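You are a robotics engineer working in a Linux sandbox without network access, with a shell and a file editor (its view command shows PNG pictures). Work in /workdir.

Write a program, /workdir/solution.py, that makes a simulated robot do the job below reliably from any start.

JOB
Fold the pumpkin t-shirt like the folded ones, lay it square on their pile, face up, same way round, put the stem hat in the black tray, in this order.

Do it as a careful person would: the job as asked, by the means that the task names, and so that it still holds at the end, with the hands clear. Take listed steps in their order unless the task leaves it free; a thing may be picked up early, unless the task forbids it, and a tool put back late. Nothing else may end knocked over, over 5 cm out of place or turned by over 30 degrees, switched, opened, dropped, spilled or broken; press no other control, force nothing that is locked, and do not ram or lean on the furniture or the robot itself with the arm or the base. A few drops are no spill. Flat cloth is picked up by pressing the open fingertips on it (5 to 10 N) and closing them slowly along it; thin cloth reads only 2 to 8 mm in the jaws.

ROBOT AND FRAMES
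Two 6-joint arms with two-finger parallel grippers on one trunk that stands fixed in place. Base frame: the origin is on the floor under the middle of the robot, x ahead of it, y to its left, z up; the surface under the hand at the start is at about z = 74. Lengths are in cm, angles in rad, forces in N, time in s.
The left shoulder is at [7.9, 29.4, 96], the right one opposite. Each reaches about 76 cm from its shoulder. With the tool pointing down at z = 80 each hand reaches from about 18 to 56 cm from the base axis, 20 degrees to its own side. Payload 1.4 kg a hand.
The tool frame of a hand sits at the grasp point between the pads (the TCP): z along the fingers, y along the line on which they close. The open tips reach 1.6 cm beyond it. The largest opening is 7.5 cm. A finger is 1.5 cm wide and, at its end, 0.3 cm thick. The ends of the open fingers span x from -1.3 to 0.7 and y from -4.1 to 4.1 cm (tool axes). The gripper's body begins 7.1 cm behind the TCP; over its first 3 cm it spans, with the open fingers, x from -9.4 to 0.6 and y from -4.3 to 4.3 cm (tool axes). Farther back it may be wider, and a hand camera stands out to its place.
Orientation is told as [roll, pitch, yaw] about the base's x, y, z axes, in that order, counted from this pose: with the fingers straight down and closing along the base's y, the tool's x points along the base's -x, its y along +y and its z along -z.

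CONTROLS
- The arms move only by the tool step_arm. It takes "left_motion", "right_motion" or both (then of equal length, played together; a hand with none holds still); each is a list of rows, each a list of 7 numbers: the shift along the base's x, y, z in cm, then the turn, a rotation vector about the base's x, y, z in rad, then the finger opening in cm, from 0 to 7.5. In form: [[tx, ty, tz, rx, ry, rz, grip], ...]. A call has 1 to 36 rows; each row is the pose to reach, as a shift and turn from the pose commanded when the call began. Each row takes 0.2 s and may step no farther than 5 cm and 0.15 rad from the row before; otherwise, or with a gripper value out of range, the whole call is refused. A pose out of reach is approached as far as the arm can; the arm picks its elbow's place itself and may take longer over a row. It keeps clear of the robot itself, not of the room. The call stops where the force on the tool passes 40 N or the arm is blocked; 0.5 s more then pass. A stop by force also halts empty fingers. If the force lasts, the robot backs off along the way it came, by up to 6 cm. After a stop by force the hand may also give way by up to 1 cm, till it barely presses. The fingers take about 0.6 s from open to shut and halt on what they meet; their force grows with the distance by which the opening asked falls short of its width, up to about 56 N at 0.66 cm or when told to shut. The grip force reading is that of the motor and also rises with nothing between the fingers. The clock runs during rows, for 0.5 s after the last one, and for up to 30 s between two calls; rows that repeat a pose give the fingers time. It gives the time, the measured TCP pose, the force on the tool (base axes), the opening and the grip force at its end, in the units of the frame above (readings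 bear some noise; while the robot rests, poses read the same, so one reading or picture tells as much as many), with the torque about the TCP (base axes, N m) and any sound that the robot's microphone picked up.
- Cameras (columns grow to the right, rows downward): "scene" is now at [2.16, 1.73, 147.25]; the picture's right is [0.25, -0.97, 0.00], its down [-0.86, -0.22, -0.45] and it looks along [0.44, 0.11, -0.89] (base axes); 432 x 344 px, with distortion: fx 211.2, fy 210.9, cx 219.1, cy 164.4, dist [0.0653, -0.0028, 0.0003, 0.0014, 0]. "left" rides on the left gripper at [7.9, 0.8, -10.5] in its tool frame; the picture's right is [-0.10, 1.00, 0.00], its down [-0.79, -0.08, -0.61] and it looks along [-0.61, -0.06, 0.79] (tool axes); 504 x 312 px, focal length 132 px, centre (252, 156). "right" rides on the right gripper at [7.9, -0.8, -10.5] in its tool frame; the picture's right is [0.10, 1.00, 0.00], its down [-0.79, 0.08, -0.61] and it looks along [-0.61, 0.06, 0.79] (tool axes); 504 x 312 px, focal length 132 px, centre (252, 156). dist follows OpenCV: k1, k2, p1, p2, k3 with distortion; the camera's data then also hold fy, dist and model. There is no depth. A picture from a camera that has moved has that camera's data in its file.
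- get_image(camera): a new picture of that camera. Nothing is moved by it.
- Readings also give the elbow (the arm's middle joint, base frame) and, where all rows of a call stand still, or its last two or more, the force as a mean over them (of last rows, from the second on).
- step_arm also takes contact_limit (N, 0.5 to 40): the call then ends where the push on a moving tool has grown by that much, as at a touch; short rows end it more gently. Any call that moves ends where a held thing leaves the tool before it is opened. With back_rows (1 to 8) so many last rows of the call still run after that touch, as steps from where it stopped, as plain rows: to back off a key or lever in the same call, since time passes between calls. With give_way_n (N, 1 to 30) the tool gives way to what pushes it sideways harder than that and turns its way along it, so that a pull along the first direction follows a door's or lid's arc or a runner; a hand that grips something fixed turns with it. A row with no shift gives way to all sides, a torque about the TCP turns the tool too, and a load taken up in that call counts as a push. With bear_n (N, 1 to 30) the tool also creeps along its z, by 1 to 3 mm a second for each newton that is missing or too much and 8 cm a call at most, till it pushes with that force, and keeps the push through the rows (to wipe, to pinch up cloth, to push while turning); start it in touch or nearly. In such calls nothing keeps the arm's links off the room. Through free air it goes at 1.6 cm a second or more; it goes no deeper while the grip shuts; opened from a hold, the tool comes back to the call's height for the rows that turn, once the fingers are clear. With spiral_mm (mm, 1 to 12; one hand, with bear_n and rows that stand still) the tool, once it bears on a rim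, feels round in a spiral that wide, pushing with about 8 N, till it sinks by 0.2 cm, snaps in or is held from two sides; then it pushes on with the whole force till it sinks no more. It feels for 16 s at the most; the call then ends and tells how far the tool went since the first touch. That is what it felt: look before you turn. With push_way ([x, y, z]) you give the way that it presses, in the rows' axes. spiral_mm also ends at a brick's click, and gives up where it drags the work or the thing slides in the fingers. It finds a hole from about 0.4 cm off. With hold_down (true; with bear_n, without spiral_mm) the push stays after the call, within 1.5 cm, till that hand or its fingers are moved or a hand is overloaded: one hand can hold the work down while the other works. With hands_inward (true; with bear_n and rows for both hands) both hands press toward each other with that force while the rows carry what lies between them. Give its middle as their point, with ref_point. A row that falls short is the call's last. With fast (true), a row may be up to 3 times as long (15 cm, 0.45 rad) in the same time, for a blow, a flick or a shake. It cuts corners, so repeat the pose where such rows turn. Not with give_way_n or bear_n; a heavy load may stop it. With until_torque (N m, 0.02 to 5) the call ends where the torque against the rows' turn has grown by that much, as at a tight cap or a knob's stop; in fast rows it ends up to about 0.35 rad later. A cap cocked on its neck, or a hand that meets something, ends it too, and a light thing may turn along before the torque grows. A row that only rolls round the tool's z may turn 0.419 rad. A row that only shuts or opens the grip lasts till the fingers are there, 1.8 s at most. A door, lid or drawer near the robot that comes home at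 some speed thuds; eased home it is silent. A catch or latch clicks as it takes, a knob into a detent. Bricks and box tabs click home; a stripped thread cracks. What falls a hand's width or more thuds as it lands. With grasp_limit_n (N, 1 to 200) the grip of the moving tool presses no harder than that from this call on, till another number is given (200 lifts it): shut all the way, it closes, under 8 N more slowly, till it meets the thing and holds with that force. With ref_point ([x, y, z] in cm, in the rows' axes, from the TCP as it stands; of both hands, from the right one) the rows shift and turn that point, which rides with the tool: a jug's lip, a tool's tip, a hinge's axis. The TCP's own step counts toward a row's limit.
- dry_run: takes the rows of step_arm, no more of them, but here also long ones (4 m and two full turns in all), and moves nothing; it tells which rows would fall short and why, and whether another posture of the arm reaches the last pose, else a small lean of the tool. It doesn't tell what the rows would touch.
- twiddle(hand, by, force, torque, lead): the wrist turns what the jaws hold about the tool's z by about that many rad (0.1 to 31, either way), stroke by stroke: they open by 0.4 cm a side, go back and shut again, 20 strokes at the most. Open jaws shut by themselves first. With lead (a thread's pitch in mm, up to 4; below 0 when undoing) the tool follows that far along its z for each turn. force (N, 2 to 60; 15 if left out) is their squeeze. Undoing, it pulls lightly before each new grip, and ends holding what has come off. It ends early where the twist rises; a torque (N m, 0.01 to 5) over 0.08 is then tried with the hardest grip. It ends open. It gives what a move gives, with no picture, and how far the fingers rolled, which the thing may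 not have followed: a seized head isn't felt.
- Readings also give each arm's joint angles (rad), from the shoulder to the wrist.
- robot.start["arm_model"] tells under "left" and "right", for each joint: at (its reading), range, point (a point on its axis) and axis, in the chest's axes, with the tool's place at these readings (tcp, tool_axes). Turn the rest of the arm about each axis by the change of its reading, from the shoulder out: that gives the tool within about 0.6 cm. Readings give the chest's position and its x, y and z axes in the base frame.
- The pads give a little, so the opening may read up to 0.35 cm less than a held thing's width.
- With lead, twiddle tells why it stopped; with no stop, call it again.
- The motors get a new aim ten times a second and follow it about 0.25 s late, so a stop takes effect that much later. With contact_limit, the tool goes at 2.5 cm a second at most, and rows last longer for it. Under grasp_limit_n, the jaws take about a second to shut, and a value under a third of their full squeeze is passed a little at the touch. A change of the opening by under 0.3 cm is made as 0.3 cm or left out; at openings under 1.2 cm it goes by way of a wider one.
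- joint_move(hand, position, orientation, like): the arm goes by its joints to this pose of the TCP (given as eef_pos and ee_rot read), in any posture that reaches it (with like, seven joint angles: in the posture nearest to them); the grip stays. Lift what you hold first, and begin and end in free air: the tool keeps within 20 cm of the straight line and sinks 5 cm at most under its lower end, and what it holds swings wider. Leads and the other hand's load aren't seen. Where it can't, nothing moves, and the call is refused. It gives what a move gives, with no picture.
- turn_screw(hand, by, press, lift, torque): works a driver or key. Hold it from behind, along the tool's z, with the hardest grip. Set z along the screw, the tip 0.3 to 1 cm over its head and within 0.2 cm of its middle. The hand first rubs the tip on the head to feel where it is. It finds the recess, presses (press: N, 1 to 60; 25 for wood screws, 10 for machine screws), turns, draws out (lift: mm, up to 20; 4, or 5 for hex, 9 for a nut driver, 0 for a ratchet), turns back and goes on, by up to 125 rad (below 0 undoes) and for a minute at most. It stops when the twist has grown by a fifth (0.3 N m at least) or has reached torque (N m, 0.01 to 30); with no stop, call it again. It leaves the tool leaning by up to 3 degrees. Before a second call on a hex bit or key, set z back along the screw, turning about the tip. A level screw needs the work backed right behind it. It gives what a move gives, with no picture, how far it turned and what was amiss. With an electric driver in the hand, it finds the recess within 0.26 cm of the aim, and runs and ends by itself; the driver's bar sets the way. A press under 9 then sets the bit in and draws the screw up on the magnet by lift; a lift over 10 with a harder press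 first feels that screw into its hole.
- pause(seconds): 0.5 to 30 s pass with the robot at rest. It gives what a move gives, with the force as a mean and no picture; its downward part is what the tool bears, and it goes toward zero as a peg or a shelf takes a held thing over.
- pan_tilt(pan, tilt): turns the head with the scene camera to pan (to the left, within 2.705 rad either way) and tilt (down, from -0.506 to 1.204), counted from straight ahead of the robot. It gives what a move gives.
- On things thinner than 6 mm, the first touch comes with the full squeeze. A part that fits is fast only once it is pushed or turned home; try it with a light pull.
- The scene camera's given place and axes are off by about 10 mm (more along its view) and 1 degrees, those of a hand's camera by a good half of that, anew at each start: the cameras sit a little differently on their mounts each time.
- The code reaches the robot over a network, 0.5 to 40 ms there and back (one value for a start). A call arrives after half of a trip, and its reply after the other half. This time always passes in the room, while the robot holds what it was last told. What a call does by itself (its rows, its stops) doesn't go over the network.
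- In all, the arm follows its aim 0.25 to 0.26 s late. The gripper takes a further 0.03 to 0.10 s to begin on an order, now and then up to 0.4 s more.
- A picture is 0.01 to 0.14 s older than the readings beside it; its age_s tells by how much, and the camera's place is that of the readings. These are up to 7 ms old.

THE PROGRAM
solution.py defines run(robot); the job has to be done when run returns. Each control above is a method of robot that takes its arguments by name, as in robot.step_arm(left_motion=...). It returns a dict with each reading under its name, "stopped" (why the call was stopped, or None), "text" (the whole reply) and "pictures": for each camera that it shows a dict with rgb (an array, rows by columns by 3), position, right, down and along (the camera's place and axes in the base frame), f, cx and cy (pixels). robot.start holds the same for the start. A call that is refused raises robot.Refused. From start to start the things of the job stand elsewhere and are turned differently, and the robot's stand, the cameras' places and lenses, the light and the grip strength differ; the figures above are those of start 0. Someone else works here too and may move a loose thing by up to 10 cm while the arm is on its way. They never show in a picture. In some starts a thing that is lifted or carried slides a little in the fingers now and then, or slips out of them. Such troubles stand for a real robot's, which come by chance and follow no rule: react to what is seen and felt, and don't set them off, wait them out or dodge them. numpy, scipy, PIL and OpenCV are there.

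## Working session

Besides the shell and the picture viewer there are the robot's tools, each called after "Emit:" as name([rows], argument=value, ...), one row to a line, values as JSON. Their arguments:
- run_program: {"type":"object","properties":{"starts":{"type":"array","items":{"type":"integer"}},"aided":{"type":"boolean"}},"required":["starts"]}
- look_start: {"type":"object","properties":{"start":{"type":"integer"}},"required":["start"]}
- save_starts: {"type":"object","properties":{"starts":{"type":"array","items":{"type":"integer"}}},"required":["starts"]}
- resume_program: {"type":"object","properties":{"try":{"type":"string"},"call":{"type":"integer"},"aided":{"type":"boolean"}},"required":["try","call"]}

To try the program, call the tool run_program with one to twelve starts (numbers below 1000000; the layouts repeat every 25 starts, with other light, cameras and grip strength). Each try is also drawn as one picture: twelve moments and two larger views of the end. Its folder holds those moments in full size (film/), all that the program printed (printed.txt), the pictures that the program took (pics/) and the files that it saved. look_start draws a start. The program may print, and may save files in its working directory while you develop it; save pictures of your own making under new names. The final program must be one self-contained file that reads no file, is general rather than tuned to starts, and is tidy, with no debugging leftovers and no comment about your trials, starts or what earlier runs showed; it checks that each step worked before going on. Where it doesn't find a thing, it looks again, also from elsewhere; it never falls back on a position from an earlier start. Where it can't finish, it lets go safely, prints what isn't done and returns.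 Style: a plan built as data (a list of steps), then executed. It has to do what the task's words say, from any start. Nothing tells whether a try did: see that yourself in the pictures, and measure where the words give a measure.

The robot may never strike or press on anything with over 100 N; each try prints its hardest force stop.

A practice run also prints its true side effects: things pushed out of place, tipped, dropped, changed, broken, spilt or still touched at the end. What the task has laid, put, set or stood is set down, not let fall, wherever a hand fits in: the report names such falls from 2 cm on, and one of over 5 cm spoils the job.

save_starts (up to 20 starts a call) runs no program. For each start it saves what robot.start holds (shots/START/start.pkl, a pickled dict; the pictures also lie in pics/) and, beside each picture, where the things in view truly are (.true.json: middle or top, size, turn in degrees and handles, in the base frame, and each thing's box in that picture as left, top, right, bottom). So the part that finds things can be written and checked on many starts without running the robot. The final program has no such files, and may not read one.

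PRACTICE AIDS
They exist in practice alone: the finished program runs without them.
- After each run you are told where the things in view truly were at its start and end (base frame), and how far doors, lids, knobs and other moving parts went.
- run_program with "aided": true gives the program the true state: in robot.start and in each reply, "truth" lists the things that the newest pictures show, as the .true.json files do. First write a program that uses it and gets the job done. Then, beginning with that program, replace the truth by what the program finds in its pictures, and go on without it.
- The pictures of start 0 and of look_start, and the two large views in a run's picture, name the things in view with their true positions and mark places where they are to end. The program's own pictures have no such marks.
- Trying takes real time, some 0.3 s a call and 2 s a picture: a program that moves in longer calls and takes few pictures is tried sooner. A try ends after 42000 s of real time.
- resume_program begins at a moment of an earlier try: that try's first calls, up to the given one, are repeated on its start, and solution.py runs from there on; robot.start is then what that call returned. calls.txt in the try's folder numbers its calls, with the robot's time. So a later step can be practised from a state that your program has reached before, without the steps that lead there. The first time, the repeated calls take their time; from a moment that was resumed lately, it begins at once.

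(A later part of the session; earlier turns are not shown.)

View /workdir/v/o.png

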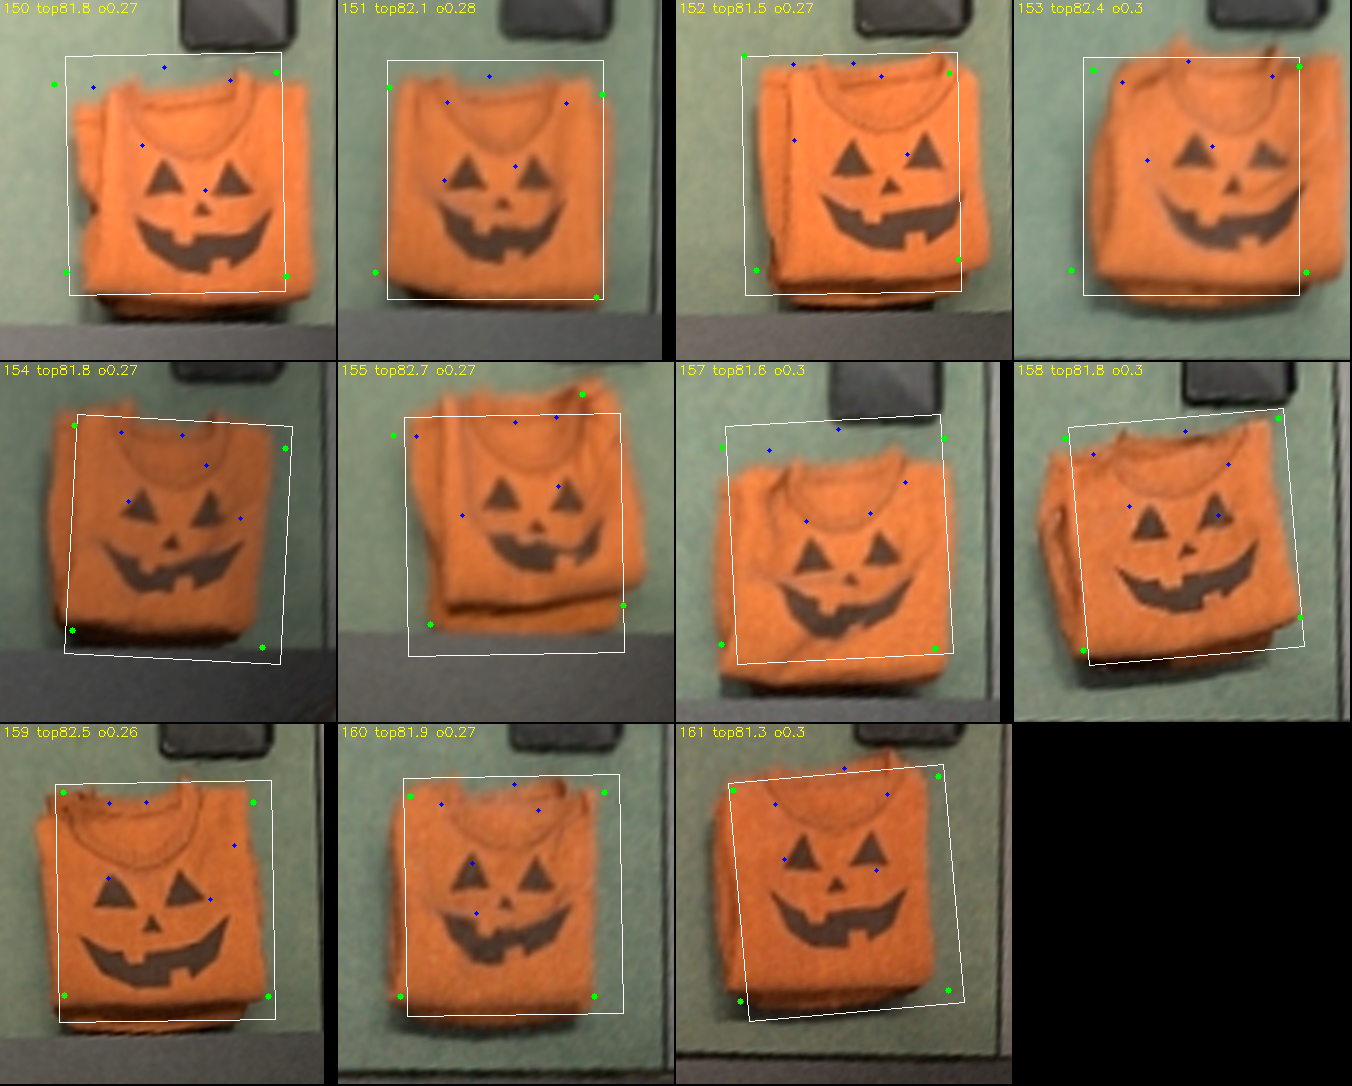

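```bash
cd /workdir/dev; cat p1.py
```

```text
"""Fold the pumpkin t-shirt, lay it on the pile of folded ones, put the stem hat in the tray.

The shirt lies face down with its hem toward the robot. Its sides are folded in by the sleeve tips
and its hem is folded up to the collar. The packet is turned round on the table, taken by its open
end and laid over onto the pile, where it comes to lie face up with the collar away from the robot.

The scene camera tells where things are; the hand cameras guide the last centimetres.
Lengths are in cm and headings in degrees, in the base frame. A hand's pose is that of its tips.
"""
from collections import namedtuple
from contextlib import suppress
from dataclasses import dataclass, field
from functools import partial

import cv2
import numpy as np
from scipy.optimize import least_squares
from scipy.spatial.transform import Rotation

UP = np.array([0, 0, 1.0])
LEVEL = np.array([1, 1, 0.0])
SIDES = {"left": 1, "right": -1}

# The robot.
SHOULDER = {"left": np.array([6, 30, 96.0]), "right": np.array([6, -30, 96.0])}
UPPER_ARM, FOREARM, WRIST_LINK = 26.4, 25.2, 7.35
POINTING_DOWN = np.diag([-1, 1, -1.0])
TIP = np.array([0, 0, 1.6])                 # from the TCP, in tool axes
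WRIST = np.array([-4.24, 0, -18.35])        # from the tips, in tool axes
CAMERA_CORNER = np.array([9.6, 0, -10.8])   # from the tips, in tool axes
SAG = 0.7                                   # how far under its aim a hand comes to rest
PLATE_EDGE, PLATE_TOP = 16.0, 85.5          # the plate on which the arms stand
PAIR_LEAN, PAIR_GAP = 33, 10.6              # what hands side by side need to clear each other
HEAD_VIEWS = [(0.15, 1.05), (0.15, 0.9), (0.45, 1.1), (-0.2, 1.05)]

# The things. The shirt's outline is given as (u from the hem, v from the middle).
TABLE = 74.0
HEM_CORNER, SLEEVE_TIP, NECK_POINT, NAPE = (0, 15.05), (30.6, 23), (39.7, 5.1), (38.5, 0)
OPEN_SIDE = [HEM_CORNER, (22.7, 15), (22.3, 18.8), SLEEVE_TIP, (35, 16), NECK_POINT]
PILE_OUTLINE = [(-9.9, 8.7), (8.1, 8.7), (9.9, 5.1), (8.7, 0), (9.9, -5.1), (8.1, -8.7), (-9.9, -8.7)]
PILE_NAPE, PILE_HEIGHT, LAID_HEIGHT = 8.7, 4.1, 7.7
TRAY_SIZE, TRAY_HEIGHT, TRAY_FLOOR = 10.0, 1.8, 0.4
HAT_BRIM, HAT_STEM = 1.0, 4.3               # heights of the leaves and of the grip on the stem
HAT_CARRY = 3.8                             # just enough to clear the tray's rim
HANDOVER = np.array([50, 2, TABLE])         # a free spot that both hands reach


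class Trouble(Exception):
    """A step did not go as planned."""


# ---------------------------------------------------------------- geometry

def vec(*values):
    return np.array(values, float)


def unit(v):
    return v / np.linalg.norm(v)


def wrap(deg):
    return (deg + 180) % 360 - 180


def direction(deg):
    return vec(np.cos(np.radians(deg)), np.sin(np.radians(deg)), 0)


def heading(v):
    return np.degrees(np.arctan2(v[1], v[0]))


def at_height(point, z):
    return vec(point[0], point[1], z)


def distance(a, b):
    """Distance along the table."""
    return np.hypot(a[0] - b[0], a[1] - b[1])


def rotation(rotvec):
    return Rotation.from_rotvec(rotvec).as_matrix()


def blend(first, last, share):
    """The orientation that lies the given share of the way between two others."""
    return rotation(Rotation.from_matrix(last @ first.T).as_rotvec() * share) @ first


def leaned(axes, toward, deg):
    """The tool's axes after its body has leaned over toward a level direction."""
    return rotation(np.cross(UP, toward) * np.radians(deg)) @ axes


def upright(yaw):
    return rotation(UP * np.radians(yaw)) @ POINTING_DOWN


class Frame:
    """A place and heading on the table: u runs along the heading, v to its left."""

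    def __init__(self, origin, deg):
        self.origin, self.deg = at_height(origin, TABLE), wrap(deg)
        self.u, self.v = direction(deg), direction(deg + 90)

    def at(self, u, v, z=0.0):
        return self.origin + u * self.u + v * self.v + z * UP

    def local(self, points):
        offset = np.asarray(points)[..., :2] - self.origin[:2]
        return offset @ self.u[:2], offset @ self.v[:2]

    def polygon(self, corners):
        return np.array([self.at(u, v) for u, v in corners])

    def shifted(self, by):
        return Frame(self.origin + by, self.deg)


# ---------------------------------------------------------------- the arms

def reach(hand, place):
    return distance(place, SHOULDER[hand])


def nearer_hand(place):
    return min(SIDES, key=lambda hand: reach(hand, place))


def table_reading(hand, place):
    """The height at which a hand reads the table: the farther out, the more the arm sags."""
    return TABLE + 0.2 + 0.6 * min(reach(hand, place) / 50, 1.1) ** 4


def posture(hand, tip, axes):
    """Reach to spare (cm), wrist pitch and wrist roll (rad) of an arm with its tool so placed."""
    wrist = tip + axes @ WRIST - SHOULDER[hand]
    out = unit(wrist * LEVEL)
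    across = np.cross(UP, out)
    along = axes[:, 2]
    link = unit(along - (along @ across) * across)
    span = vec(wrist @ out - 2, wrist[2]) - WRIST_LINK * vec(link @ out, link[2])
    length = np.linalg.norm(span)
    bend = np.arccos(np.clip((length**2 + FOREARM**2 - UPPER_ARM**2) / (2 * length * FOREARM), -1, 1))
    pitch = np.arctan2(span[1], span[0]) - bend - np.arctan2(link[2], link @ out) - 0.25
    normal = np.cross(across, link)
    roll = np.arctan2(axes[:, 0] @ np.cross(normal, along), axes[:, 0] @ normal)
    return UPPER_ARM + FOREARM - length, pitch, roll


def reaches(hand, tip, axes, spare=2.5):
    slack, pitch, roll = posture(hand, tip, axes)
    return slack > spare and pitch < 1.3 and abs(roll) < 1.9


def least_lean(hand, tip, yaw, toward=None, spare=3.0):
    """The most upright tool axes that reach a place, leaning toward the shoulder or as told."""
    if toward is None:
        toward = unit((SHOULDER[hand] - tip) * LEVEL)
    for deg in range(60):
        axes = leaned(upright(yaw), toward, deg)
        if reaches(hand, tip, axes, spare):
            return axes
    raise Trouble(f"the {hand} hand does not reach {np.round(tip)}")


def within_joints(hand, tip, axes):
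    """The given axes, turned no more than the joints' ranges make necessary."""
    def misses(turn):
        slack, pitch, roll = posture(hand, tip, rotation(turn) @ axes)
        return [*turn, *(30 * np.maximum([(1.8 - slack) / 10, pitch - 1.5, abs(roll) - 1.98], 0))]

    return rotation(least_squares(misses, np.zeros(3)).x) @ axes


def paired(hand, tip, deg, pitch=0.0):
    """Tool axes for work side by side: closing along a heading, leaning apart, pitched forward."""
    side = SIDES[hand]
    for lean in range(PAIR_LEAN, 41):
        axes = leaned(upright(deg - 90 * side), direction(deg + 90 * side), lean)
        axes = leaned(axes, direction(deg), pitch)
        if posture(hand, tip, axes)[0] > 2.5:
            break
    return axes


class Pose(namedtuple("Pose", "tip axes grip", defaults=(None, None, None))):
    def raised(self, by):
        return self._replace(tip=self.tip + by * UP)

    def finger_tips(self):
        return np.array([self.tip + self.axes @ vec(0.45, side * (self.grip / 2 + 0.15), 0)
                         for side in (-1, 1)])


ASIDE = {"left": Pose(vec(36, 42, 88), leaned(upright(20), direction(153), 11), 3),
         "right": Pose(vec(32, -24, 90), leaned(upright(45), direction(-90), 20), 3)}
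PARKED = {"left": Pose(vec(24, 50, 98), leaned(upright(45), direction(-135), 17), 4),
          "right": Pose(vec(24, -45, 98), leaned(upright(-30), direction(140), 16), 4)}


class Arms:
    """Moves the hands along ways of poses. What a pose leaves open stays as it is."""

    def __init__(self, robot):
        self.robot, self.reply = robot, robot.start
        self.aim = {hand: self.pose(hand) for hand in SIDES}

    def pose(self, hand):
        axes = Rotation.from_euler("xyz", self.reply[hand + "_ee_rot"]).as_matrix() @ POINTING_DOWN
        tip = np.array(self.reply[hand + "_eef_pos"]) + axes @ TIP
        return Pose(tip, axes, float(np.clip(self.reply[hand + "_opening"], 0, 7.5)))

    def lag(self, hand):
        """How far the aim lies beyond the place that the soft arm has got to."""
        return self.aim[hand].tip - self.pose(hand).tip

    def holds(self, hand, least=0.09):
        return self.aim[hand].grip == 0 and self.pose(hand).grip > least

    def move(self, ways, step=4.8, turn=0.145, **options):
        rows = [{hand: self.aim[hand] for hand in ways}]
        for poses in zip(*ways.values()):
            goal = {hand: Pose(*(old if new is None else new for new, old in zip(pose, rows[-1][hand])))
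                    for hand, pose in zip(ways, poses)}
            for row in self._divide(rows[-1], self._reachable(goal), step, turn):
                rows += self._divide(rows[-1], self._reachable(row), 4.9, 0.148)
        self.play({hand: [row[hand] for row in rows[1:]] for hand in ways}, **options)

    def play(self, paths, **options):
        """Send rows as they are, in as many calls as it takes."""
        for first in range(0, len(next(iter(paths.values()))), 36):
            part = {hand: path[first:first + 36] for hand, path in paths.items()}
            motions = {hand + "_motion": [self._row(hand, pose) for pose in path]
                       for hand, path in part.items()}
            self.reply = self.robot.step_arm(**motions, **options)
            stopped = self.reply["stopped"]
            for hand, path in part.items():
                self._note_aim(hand, path[-1], "bear_n" in options)
            if stopped and ("contact_limit" in options or "bear_n" in options):
                return
            if stopped:
                raise Trouble(stopped)
            if "out of reach" in self.reply["text"]:
                return

    def bear(self, paths, force):
        self.play(paths, bear_n=force, push_way=[0, 0, -1])

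    def press(self, hands, force):
        """Lower hands till they bear on what is under them."""
        for _ in range(3):
            self.bear({hand: [self.aim[hand]] * 8 for hand in hands}, force)
            hands = [hand for hand in hands if self.reply[hand + "_force"][2] < 2.5]
            if self.reply["stopped"] or not hands:
                return

    def lift(self, shifts):
        """Come off the table from where the hands are; pressing has bent the arms out of their aim."""
        with suppress(Trouble):
            self.move({hand: [Pose(self.pose(hand).tip + shift + SAG * UP)] * 2
                       for hand, shift in shifts.items()})

    def _note_aim(self, hand, goal, bearing):
        reached = self.pose(hand)
        if self.reply["stopped"] or "out of reach" in self.reply["text"]:
            goal = reached._replace(grip=goal.grip)
        elif bearing:
            give = 0.2 + (reach(hand, goal.tip) / 35) ** 2
            goal = goal._replace(tip=at_height(goal.tip, reached.tip[2] - give))
        self.aim[hand] = goal

    def _row(self, hand, pose):
        start = self.aim[hand]
        shift = (pose.tip - pose.axes @ TIP) - (start.tip - start.axes @ TIP)
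        turn = Rotation.from_matrix(pose.axes @ start.axes.T).as_rotvec()
        return [float(x) for x in (*shift, *turn, pose.grip)]

    def apart(self, tips):
        """Aims for one hand or both, moved so far that the hands clear each other."""
        left, right = (tips.get(hand, self.aim[hand].tip) for hand in SIDES)
        lack = max(0, PAIR_GAP - distance(left, right)) * unit((left - right) * LEVEL) / len(tips)
        return {hand: tip + SIDES[hand] * lack for hand, tip in tips.items()}

    def _reachable(self, row):
        """The row with the hands far enough apart and leaning as their joints need."""
        tips = self.apart({hand: pose.tip for hand, pose in row.items()})
        return {hand: Pose(tips[hand], within_joints(hand, tips[hand], pose.axes), pose.grip)
                for hand, pose in row.items()}

    @staticmethod
    def _divide(first, last, step, turn):
        count = 1
        for hand, a in first.items():
            b = last[hand]
            count = max(count, np.linalg.norm(b.tip - a.tip) / step,
                        np.linalg.norm(b.tip - a.tip - (b.axes - a.axes) @ TIP) / 4.9,
                        Rotation.from_matrix(b.axes @ a.axes.T).magnitude() / turn)
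        return [{hand: Pose(a.tip + (last[hand].tip - a.tip) * share,
                            blend(a.axes, last[hand].axes, share),
                            a.grip + (last[hand].grip - a.grip) * share) for hand, a in first.items()}
                for share in np.linspace(0, 1, int(np.ceil(count)) + 1)[1:]]

    def rise(self, hands, z=86.0):
        low = [hand for hand in hands if self.aim[hand].tip[2] < z - 0.5]
        if low:
            self.move({hand: [Pose(at_height(self.aim[hand].tip, z))] for hand in low})

    def park(self, hands=tuple(SIDES)):
        """Take the hands out of the scene camera's view."""
        away = [hand for hand in hands if not self.parked(hand)]
        if away:
            self.rise(away)
            self.move({hand: [ASIDE[hand], PARKED[hand]] for hand in away})
        for hand in away:
            aim = self.aim[hand]
            self.aim[hand] = aim._replace(tip=at_height(aim.tip, self.pose(hand).tip[2] + SAG))

    def parked(self, hand):
        return distance(self.aim[hand].tip, PARKED[hand].tip) < 3

    def come(self, goals):
        """Bring hands from wherever they are to poses in free air over the table."""
        self.rise(goals, 82.0)
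        self.move({hand: [ASIDE[hand] if self.parked(hand) else Pose(), goal]
                   for hand, goal in goals.items()})

    def settle(self, ways, **options):
        """Move so that the hands themselves, not just their aims, get to the poses."""
        self.move({hand: [pose._replace(tip=pose.tip + self.lag(hand)) for pose in way]
                   for hand, way in ways.items()}, **options)

    def nudge(self, shifts, **options):
        """Move along ways that are given as shifts from where the hands are."""
        self.move({hand: [Pose(self.aim[hand].tip + shift) for shift in way]
                   for hand, way in shifts.items()}, **options)


# ---------------------------------------------------------------- pictures

GRID = 0.25
MAT = np.array([120, 150, 120.0])   # the colour that the mat has once a picture is white-balanced
ORANGE = 0.065                      # the redness halfway between the mat's and the cloth's


def project(picture, points):
    """Columns and rows at which points show."""
    offset = np.asarray(points, float) - picture["position"]
    depth = offset @ picture["along"]
    x, y = (offset @ picture[axis] / np.maximum(depth, 1e-3) for axis in ("right", "down"))
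    if "dist" in picture:
        k1, k2, p1, p2, k3 = picture["dist"]
        r = np.minimum(x * x + y * y, 4)
        scale = 1 + k1 * r + k2 * r**2 + k3 * r**3
        x, y = (x * scale + 2 * p1 * x * y + p2 * (r + 2 * x * x),
                y * scale + p1 * (r + 2 * y * y) + 2 * p2 * x * y)
    return (np.where(depth > 0, picture["cx"] + picture["f"] * x, -9),
            np.where(depth > 0, picture["cy"] + picture.get("fy", picture["f"]) * y, -9))


class TopView:
    """A picture redrawn as a map of the level plane at height z. What it doesn't show is black."""

    def __init__(self, picture, z, centre=(44, 4), half=(32, 52), grid=GRID):
        self.z, self.grid, self.corner = z, grid, vec(*centre[:2]) - half
        counts = np.round(2 * np.ones(2) * half / grid).astype(int) + 1
        x, y = np.meshgrid(*(low + np.arange(n) * grid for low, n in zip(self.corner, counts)))
        self.points = np.stack([x, y, np.full_like(x, z)], -1)
        columns, rows = (np.clip(a, -9, 9999).astype("f4") for a in project(picture, self.points))
        self.rgb = cv2.remap(picture["rgb"].astype("f4"), columns, rows, cv2.INTER_LINEAR)
        self.shown = self.rgb.max(-1) > 3

    def redness(self):
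        return (self.rgb[..., 0] - self.rgb[..., 1]) / (self.rgb.sum(-1) + 12)

    def orange(self):
        return self.redness() > ORANGE

    def leaf_green(self):
        red, green, blue = np.moveaxis(self.rgb / MAT, -1, 0)
        return (green > 1.35 * blue + 0.05) & (green > 1.1 * red)

    def darkness(self):
        return np.clip(1 - self.rgb.max(-1) / MAT.max(), 0, 1) * self.shown

    def patches(self, mask, least_area, trim=3):
        """The connected parts of a mask, with their holes filled and thin lines left out."""
        filled = np.zeros(mask.shape, "u1")
        cv2.drawContours(filled, self._contours(mask.astype("u1")), -1, 1, cv2.FILLED)
        filled = cv2.morphologyEx(filled, cv2.MORPH_OPEN, np.ones((trim, trim)))
        found = []
        for contour in self._contours(filled):
            if cv2.contourArea(contour) * self.grid**2 > least_area:
                inside = cv2.drawContours(np.zeros_like(filled), [contour], -1, 1, cv2.FILLED) > 0
                outline = self.points[contour[:, 0, 1], contour[:, 0, 0]]
                core = cv2.erode(inside.astype("u1"), np.ones((9, 9))) > 0
                vivid = self.rgb[..., 0] - self.rgb[..., 1]
                printed = core & (vivid < 0.6 * np.median(vivid[inside]))
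                found.append(Patch(self.points[inside], outline, self.points[printed], self.grid))
        return found

    @staticmethod
    def _contours(mask):
        return cv2.findContours(mask, cv2.RETR_EXTERNAL, cv2.CHAIN_APPROX_NONE)[0]


class Patch:
    """A region of a top view: its points, its outline and the points of the dark print on it."""

    def __init__(self, points, outline, printed, grid):
        self.points, self.outline, self.printed = points, outline, printed
        self.area, self.centre = len(points) * grid**2, points.mean(0)
        self.shows_face = len(printed) * grid**2 > 10
        self.frame = self.length = self.width = self.fill = None

    def boxed(self, deg):
        """Fit the smallest rectangle whose length runs within 40 degrees of a heading."""
        boxes = []
        for angle in deg + np.arange(-40, 40.5, 1.0):
            low, high = np.percentile(Frame(self.centre, angle).local(self.points[::3]), [2, 98], axis=1)
            boxes.append((np.prod(high - low), angle, (low + high) / 2, (high - low) / 0.96))
        _, angle, middle, (self.length, self.width) = min(boxes, key=lambda box: box[0])
        self.frame = Frame(Frame(self.centre, angle).at(*middle), angle)
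        self.fill = self.area / (self.length * self.width)
        return self


def white_balance(picture):
    """The gains that give the mat its usual colour. The mat is the least red part of the table."""
    view = TopView(picture, TABLE, (46, 10), (24, 32), 1.0)
    colours, redness = view.rgb[view.shown], view.redness()[view.shown]
    return MAT / np.median(colours[redness <= np.percentile(redness, 40)], axis=0)


def nearest(patches, point):
    return min(patches, key=lambda patch: distance(patch.centre, point), default=None)


def shirt_outline(folded=(), half_width=9.0):
    """The shirt's outline with the given sides (+1 left, -1 right) folded in."""
    folded_side = [(0, half_width), (37.9, half_width), NECK_POINT]
    left, right = ([(u, side * v) for u, v in (folded_side if side in folded else OPEN_SIDE)]
                   for side in (1, -1))
    return np.array(left + [NAPE] + right[::-1])


def fit_outline(picture, patch, corners, guess):
    """The frame in which an outline fits a patch best, and the share of the patch's edge it meets."""
    eye = picture["position"]
    hidden = eye[0] + (PLATE_EDGE - eye[0]) * (eye[2] - TABLE) / (eye[2] - PLATE_TOP)
    points = patch.outline[patch.outline[:, 0] > hidden + 2.5][::2]
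    edges = np.roll(corners, -1, 0) - corners

    def gaps(x):
        offset = np.stack(Frame(x[:2], x[2]).local(points), 1)[:, None] - corners
        share = np.clip((offset * edges).sum(-1) / (edges**2).sum(-1), 0, 1)
        return np.linalg.norm(offset - share[..., None] * edges, axis=-1).min(1)

    x = vec(*guess.origin[:2], guess.deg)
    for scale in (3.0, 1.3):
        x = least_squares(gaps, x, loss="cauchy", f_scale=scale).x
    return Frame(x[:2], x[2]), np.mean(gaps(x) < 1.5)


def cloth_patches(picture, z):
    view = TopView(picture, TABLE + z)
    return view.patches(view.orange(), 150)


def find_spread_shirt(picture):
    for patch in cloth_patches(picture, 0.3):
        if patch.area > 900:
            guesses = (Frame(patch.centre - 20.5 * direction(deg), deg) for deg in (0, -20, 20))
            frame, share = max((fit_outline(picture, patch, shirt_outline(), guess) for guess in guesses),
                               key=lambda fit: fit[1])
            if share > 0.75:
                return frame, patch
    return None


def find_pile(picture, near):
    """The folded shirts: a filled rectangle of cloth with the dark face printed on it."""
    boxes = [patch.boxed(0) for patch in cloth_patches(picture, PILE_HEIGHT) if patch.area < 500]
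    return nearest([box for box in boxes if 15 < box.width < 23 and 15 < box.length < 25
                    and box.fill > 0.88 and box.shows_face], near)


def match_face(face, seen):
    """The frame of a seen print, given that of the same print elsewhere, and how alike they are."""
    def drawn(points, frame, margin):
        bins = [np.arange(min(along) - margin, max(along) + margin, GRID)
                for along in face.frame.local(face.printed)]
        return cv2.GaussianBlur(np.histogram2d(*frame.local(points), bins)[0].astype("f4"), (0, 0), 2)

    pattern, found = drawn(face.printed, face.frame, 1), []
    for deg in face.frame.deg + np.arange(-40, 41.0):
        frame = Frame(seen.printed.mean(0) + face.frame.origin - face.printed.mean(0), deg)
        score = cv2.matchTemplate(drawn(seen.printed, frame, 7), pattern, cv2.TM_CCORR_NORMED)
        shift = np.array(np.unravel_index(score.argmax(), score.shape)) * GRID - 6
        found.append((Frame(frame.at(*shift), deg), score.max()))
    return max(found, key=lambda candidate: candidate[1])


def find_tray(picture, near=(48, 0), within=(20, 44)):
    """The tray shows as a square black rim with brighter ground all round it."""
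    reach = TRAY_SIZE / 2 + 2
    view = TopView(picture, TABLE + TRAY_HEIGHT - 0.3, near, np.add(within, reach))
    darkness, half = view.darkness(), int(reach / GRID)
    inner = np.s_[half:-half, half:-half]
    spots = np.stack(np.meshgrid(*[np.arange(-half - 10, half + 11) * GRID] * 2), -1)
    found = []
    for deg in range(-45, 45, 5):
        out = np.abs(Frame(vec(0, 0), deg).local(spots)).max(0) - TRAY_SIZE / 2
        rim, ground = (-0.9 < out) & (out < 0), (0.8 < out) & (out < 1.8)
        contrast = cv2.filter2D(darkness, -1, rim / rim.sum() - ground / ground.sum())[inner]
        found.append((contrast.max(), Frame(view.points[inner].reshape(-1, 3)[contrast.argmax()], deg)))
    contrast, frame = max(found, key=lambda candidate: candidate[0])
    return frame if contrast > 0.4 else None


def find_hat(picture, near, within=None):
    """The middle of the hat's leaves, at the level of a point of the table near it."""
    area = {"centre": near, "half": within, "grid": 0.1} if within else {"grid": 0.2}
    view = TopView(picture, near[2] + HAT_BRIM, **area)
    hats = []
    for patch in view.patches(view.leaf_green(), 4):
        middle, radius = cv2.minEnclosingCircle(patch.outline[:, :2].astype("f4"))
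        if 1.5 < radius < 4:
            hats.append(at_height(middle, near[2]))
    return min(hats, key=lambda hat: distance(hat, near), default=None)


def match(picture, outline, around, levels, size=4.0, search=3.5):
    """The shift that fits a prism of cloth best to a picture, judged near one point, and how well."""
    grid = 0.1
    view = TopView(picture, np.mean(levels), around, size, grid)
    weight = (np.clip((view.redness() - ORANGE) / 0.1, -1, 1) * (view.rgb.max(-1) > 25)).astype("f4")
    margin = int(round(search / grid))
    shape = np.zeros(np.add(weight.shape, 2 * margin), "u1")
    eye = picture["position"]
    for z in np.linspace(*levels, 4):
        seen = eye[:2] + (outline[:, :2] - eye[:2]) * (eye[2] - view.z) / (eye[2] - z)
        cv2.fillPoly(shape, [np.round(((seen - view.corner) / grid + margin) * 16).astype("i4")],
                     255, cv2.LINE_8, 4)
    score = cv2.matchTemplate(shape.astype("f4") / 127.5 - 1, weight, cv2.TM_CCORR)
    score /= np.abs(weight).sum() + 1
    shift_y, shift_x = (margin - np.indices(score.shape)) * grid
    best = np.argmax(score - 0.025 * (shift_x**2 + shift_y**2) / search**2)
    return vec(shift_x.flat[best], shift_y.flat[best], 0), score.flat[best]


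def mount_error(picture, pose):
    """How far a hand camera sits from its given place (tool axes), judged by its own finger tips."""
    tips = pose.finger_tips()
    seen = []
    for column, row in np.stack(project(picture, tips), 1).astype(int):
        window = picture["rgb"][row - 18:row + 20, column - 17:column + 18].max(2).astype("f4")
        window = cv2.resize(window, None, fx=4, fy=4, interpolation=cv2.INTER_CUBIC)
        dark, bright = np.percentile(window[-16:], 8), np.percentile(window[:24], 20)
        labels = cv2.connectedComponents((window < (dark + bright) / 2).astype("u1"))[1]
        if bright < 1.7 * dark or not labels[-1].any():
            return None
        rows, columns = np.nonzero(labels == np.bincount(labels[-1][labels[-1] > 0]).argmax())
        if rows.min() < 8:
            return None
        seen.append([column - 17.5 + (columns[rows < rows.min() + 6].mean() + 0.5) / 4,
                     row - 18.5 + (rows.min() + 2.5) / 4])

    def misses(error):
        moved = {**picture, "position": picture["position"] + pose.axes @ error}
        return (np.stack(project(moved, tips), 1) - seen).ravel()

    fit = least_squares(misses, np.zeros(3))
    return fit.x if np.abs(fit.fun).max() < 4 else None


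class Eyes:
    def __init__(self, robot, arms):
        self.robot, self.arms = robot, arms
        self.head = None
        self.mount = {hand: np.zeros(3) for hand in SIDES}
        self.gains = {}

    def picture(self, camera):
        picture = self.robot.get_image(camera=camera)["pictures"][camera]
        if camera not in self.gains:
            self.gains[camera] = white_balance(picture)
        return {**picture, "rgb": (picture["rgb"] * self.gains[camera]).astype("f4")}

    def find(self, name, finder):
        """Look for a thing with the hands out of the way, from other head poses too if need be."""
        self.arms.park()
        for view in HEAD_VIEWS:
            if view != self.head:
                self.robot.pan_tilt(pan=view[0], tilt=view[1])
                self.head = view
            found = finder(self.picture("scene"))
            if found is not None:
                return found
        raise Trouble(f"the {name} is not to be seen")

    def from_hand(self, hand):
        """A hand camera's picture, with its mount corrected and the fingers blacked out."""
        picture, pose = self.picture(hand), self.arms.pose(hand)
        picture["position"] = picture["position"] + pose.axes @ self.mount[hand]
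        finger = np.array([(x, y, 0.15) for x in (-1.4, 0.8) for y in (-0.25, 0.6)]
                          + [(x, y, -7) for x in (-2.5, 2.5) for y in (-0.3, 4.5)])
        for side in (-1, 1):
            corners = pose.tip + ((finger + vec(0, pose.grip / 2, 0)) * vec(1, side, 1)) @ pose.axes.T
            hull = cv2.convexHull(np.stack(project(picture, corners), 1).astype("i4"))
            cv2.fillConvexPoly(picture["rgb"], hull, (0, 0, 0))
        return picture
```

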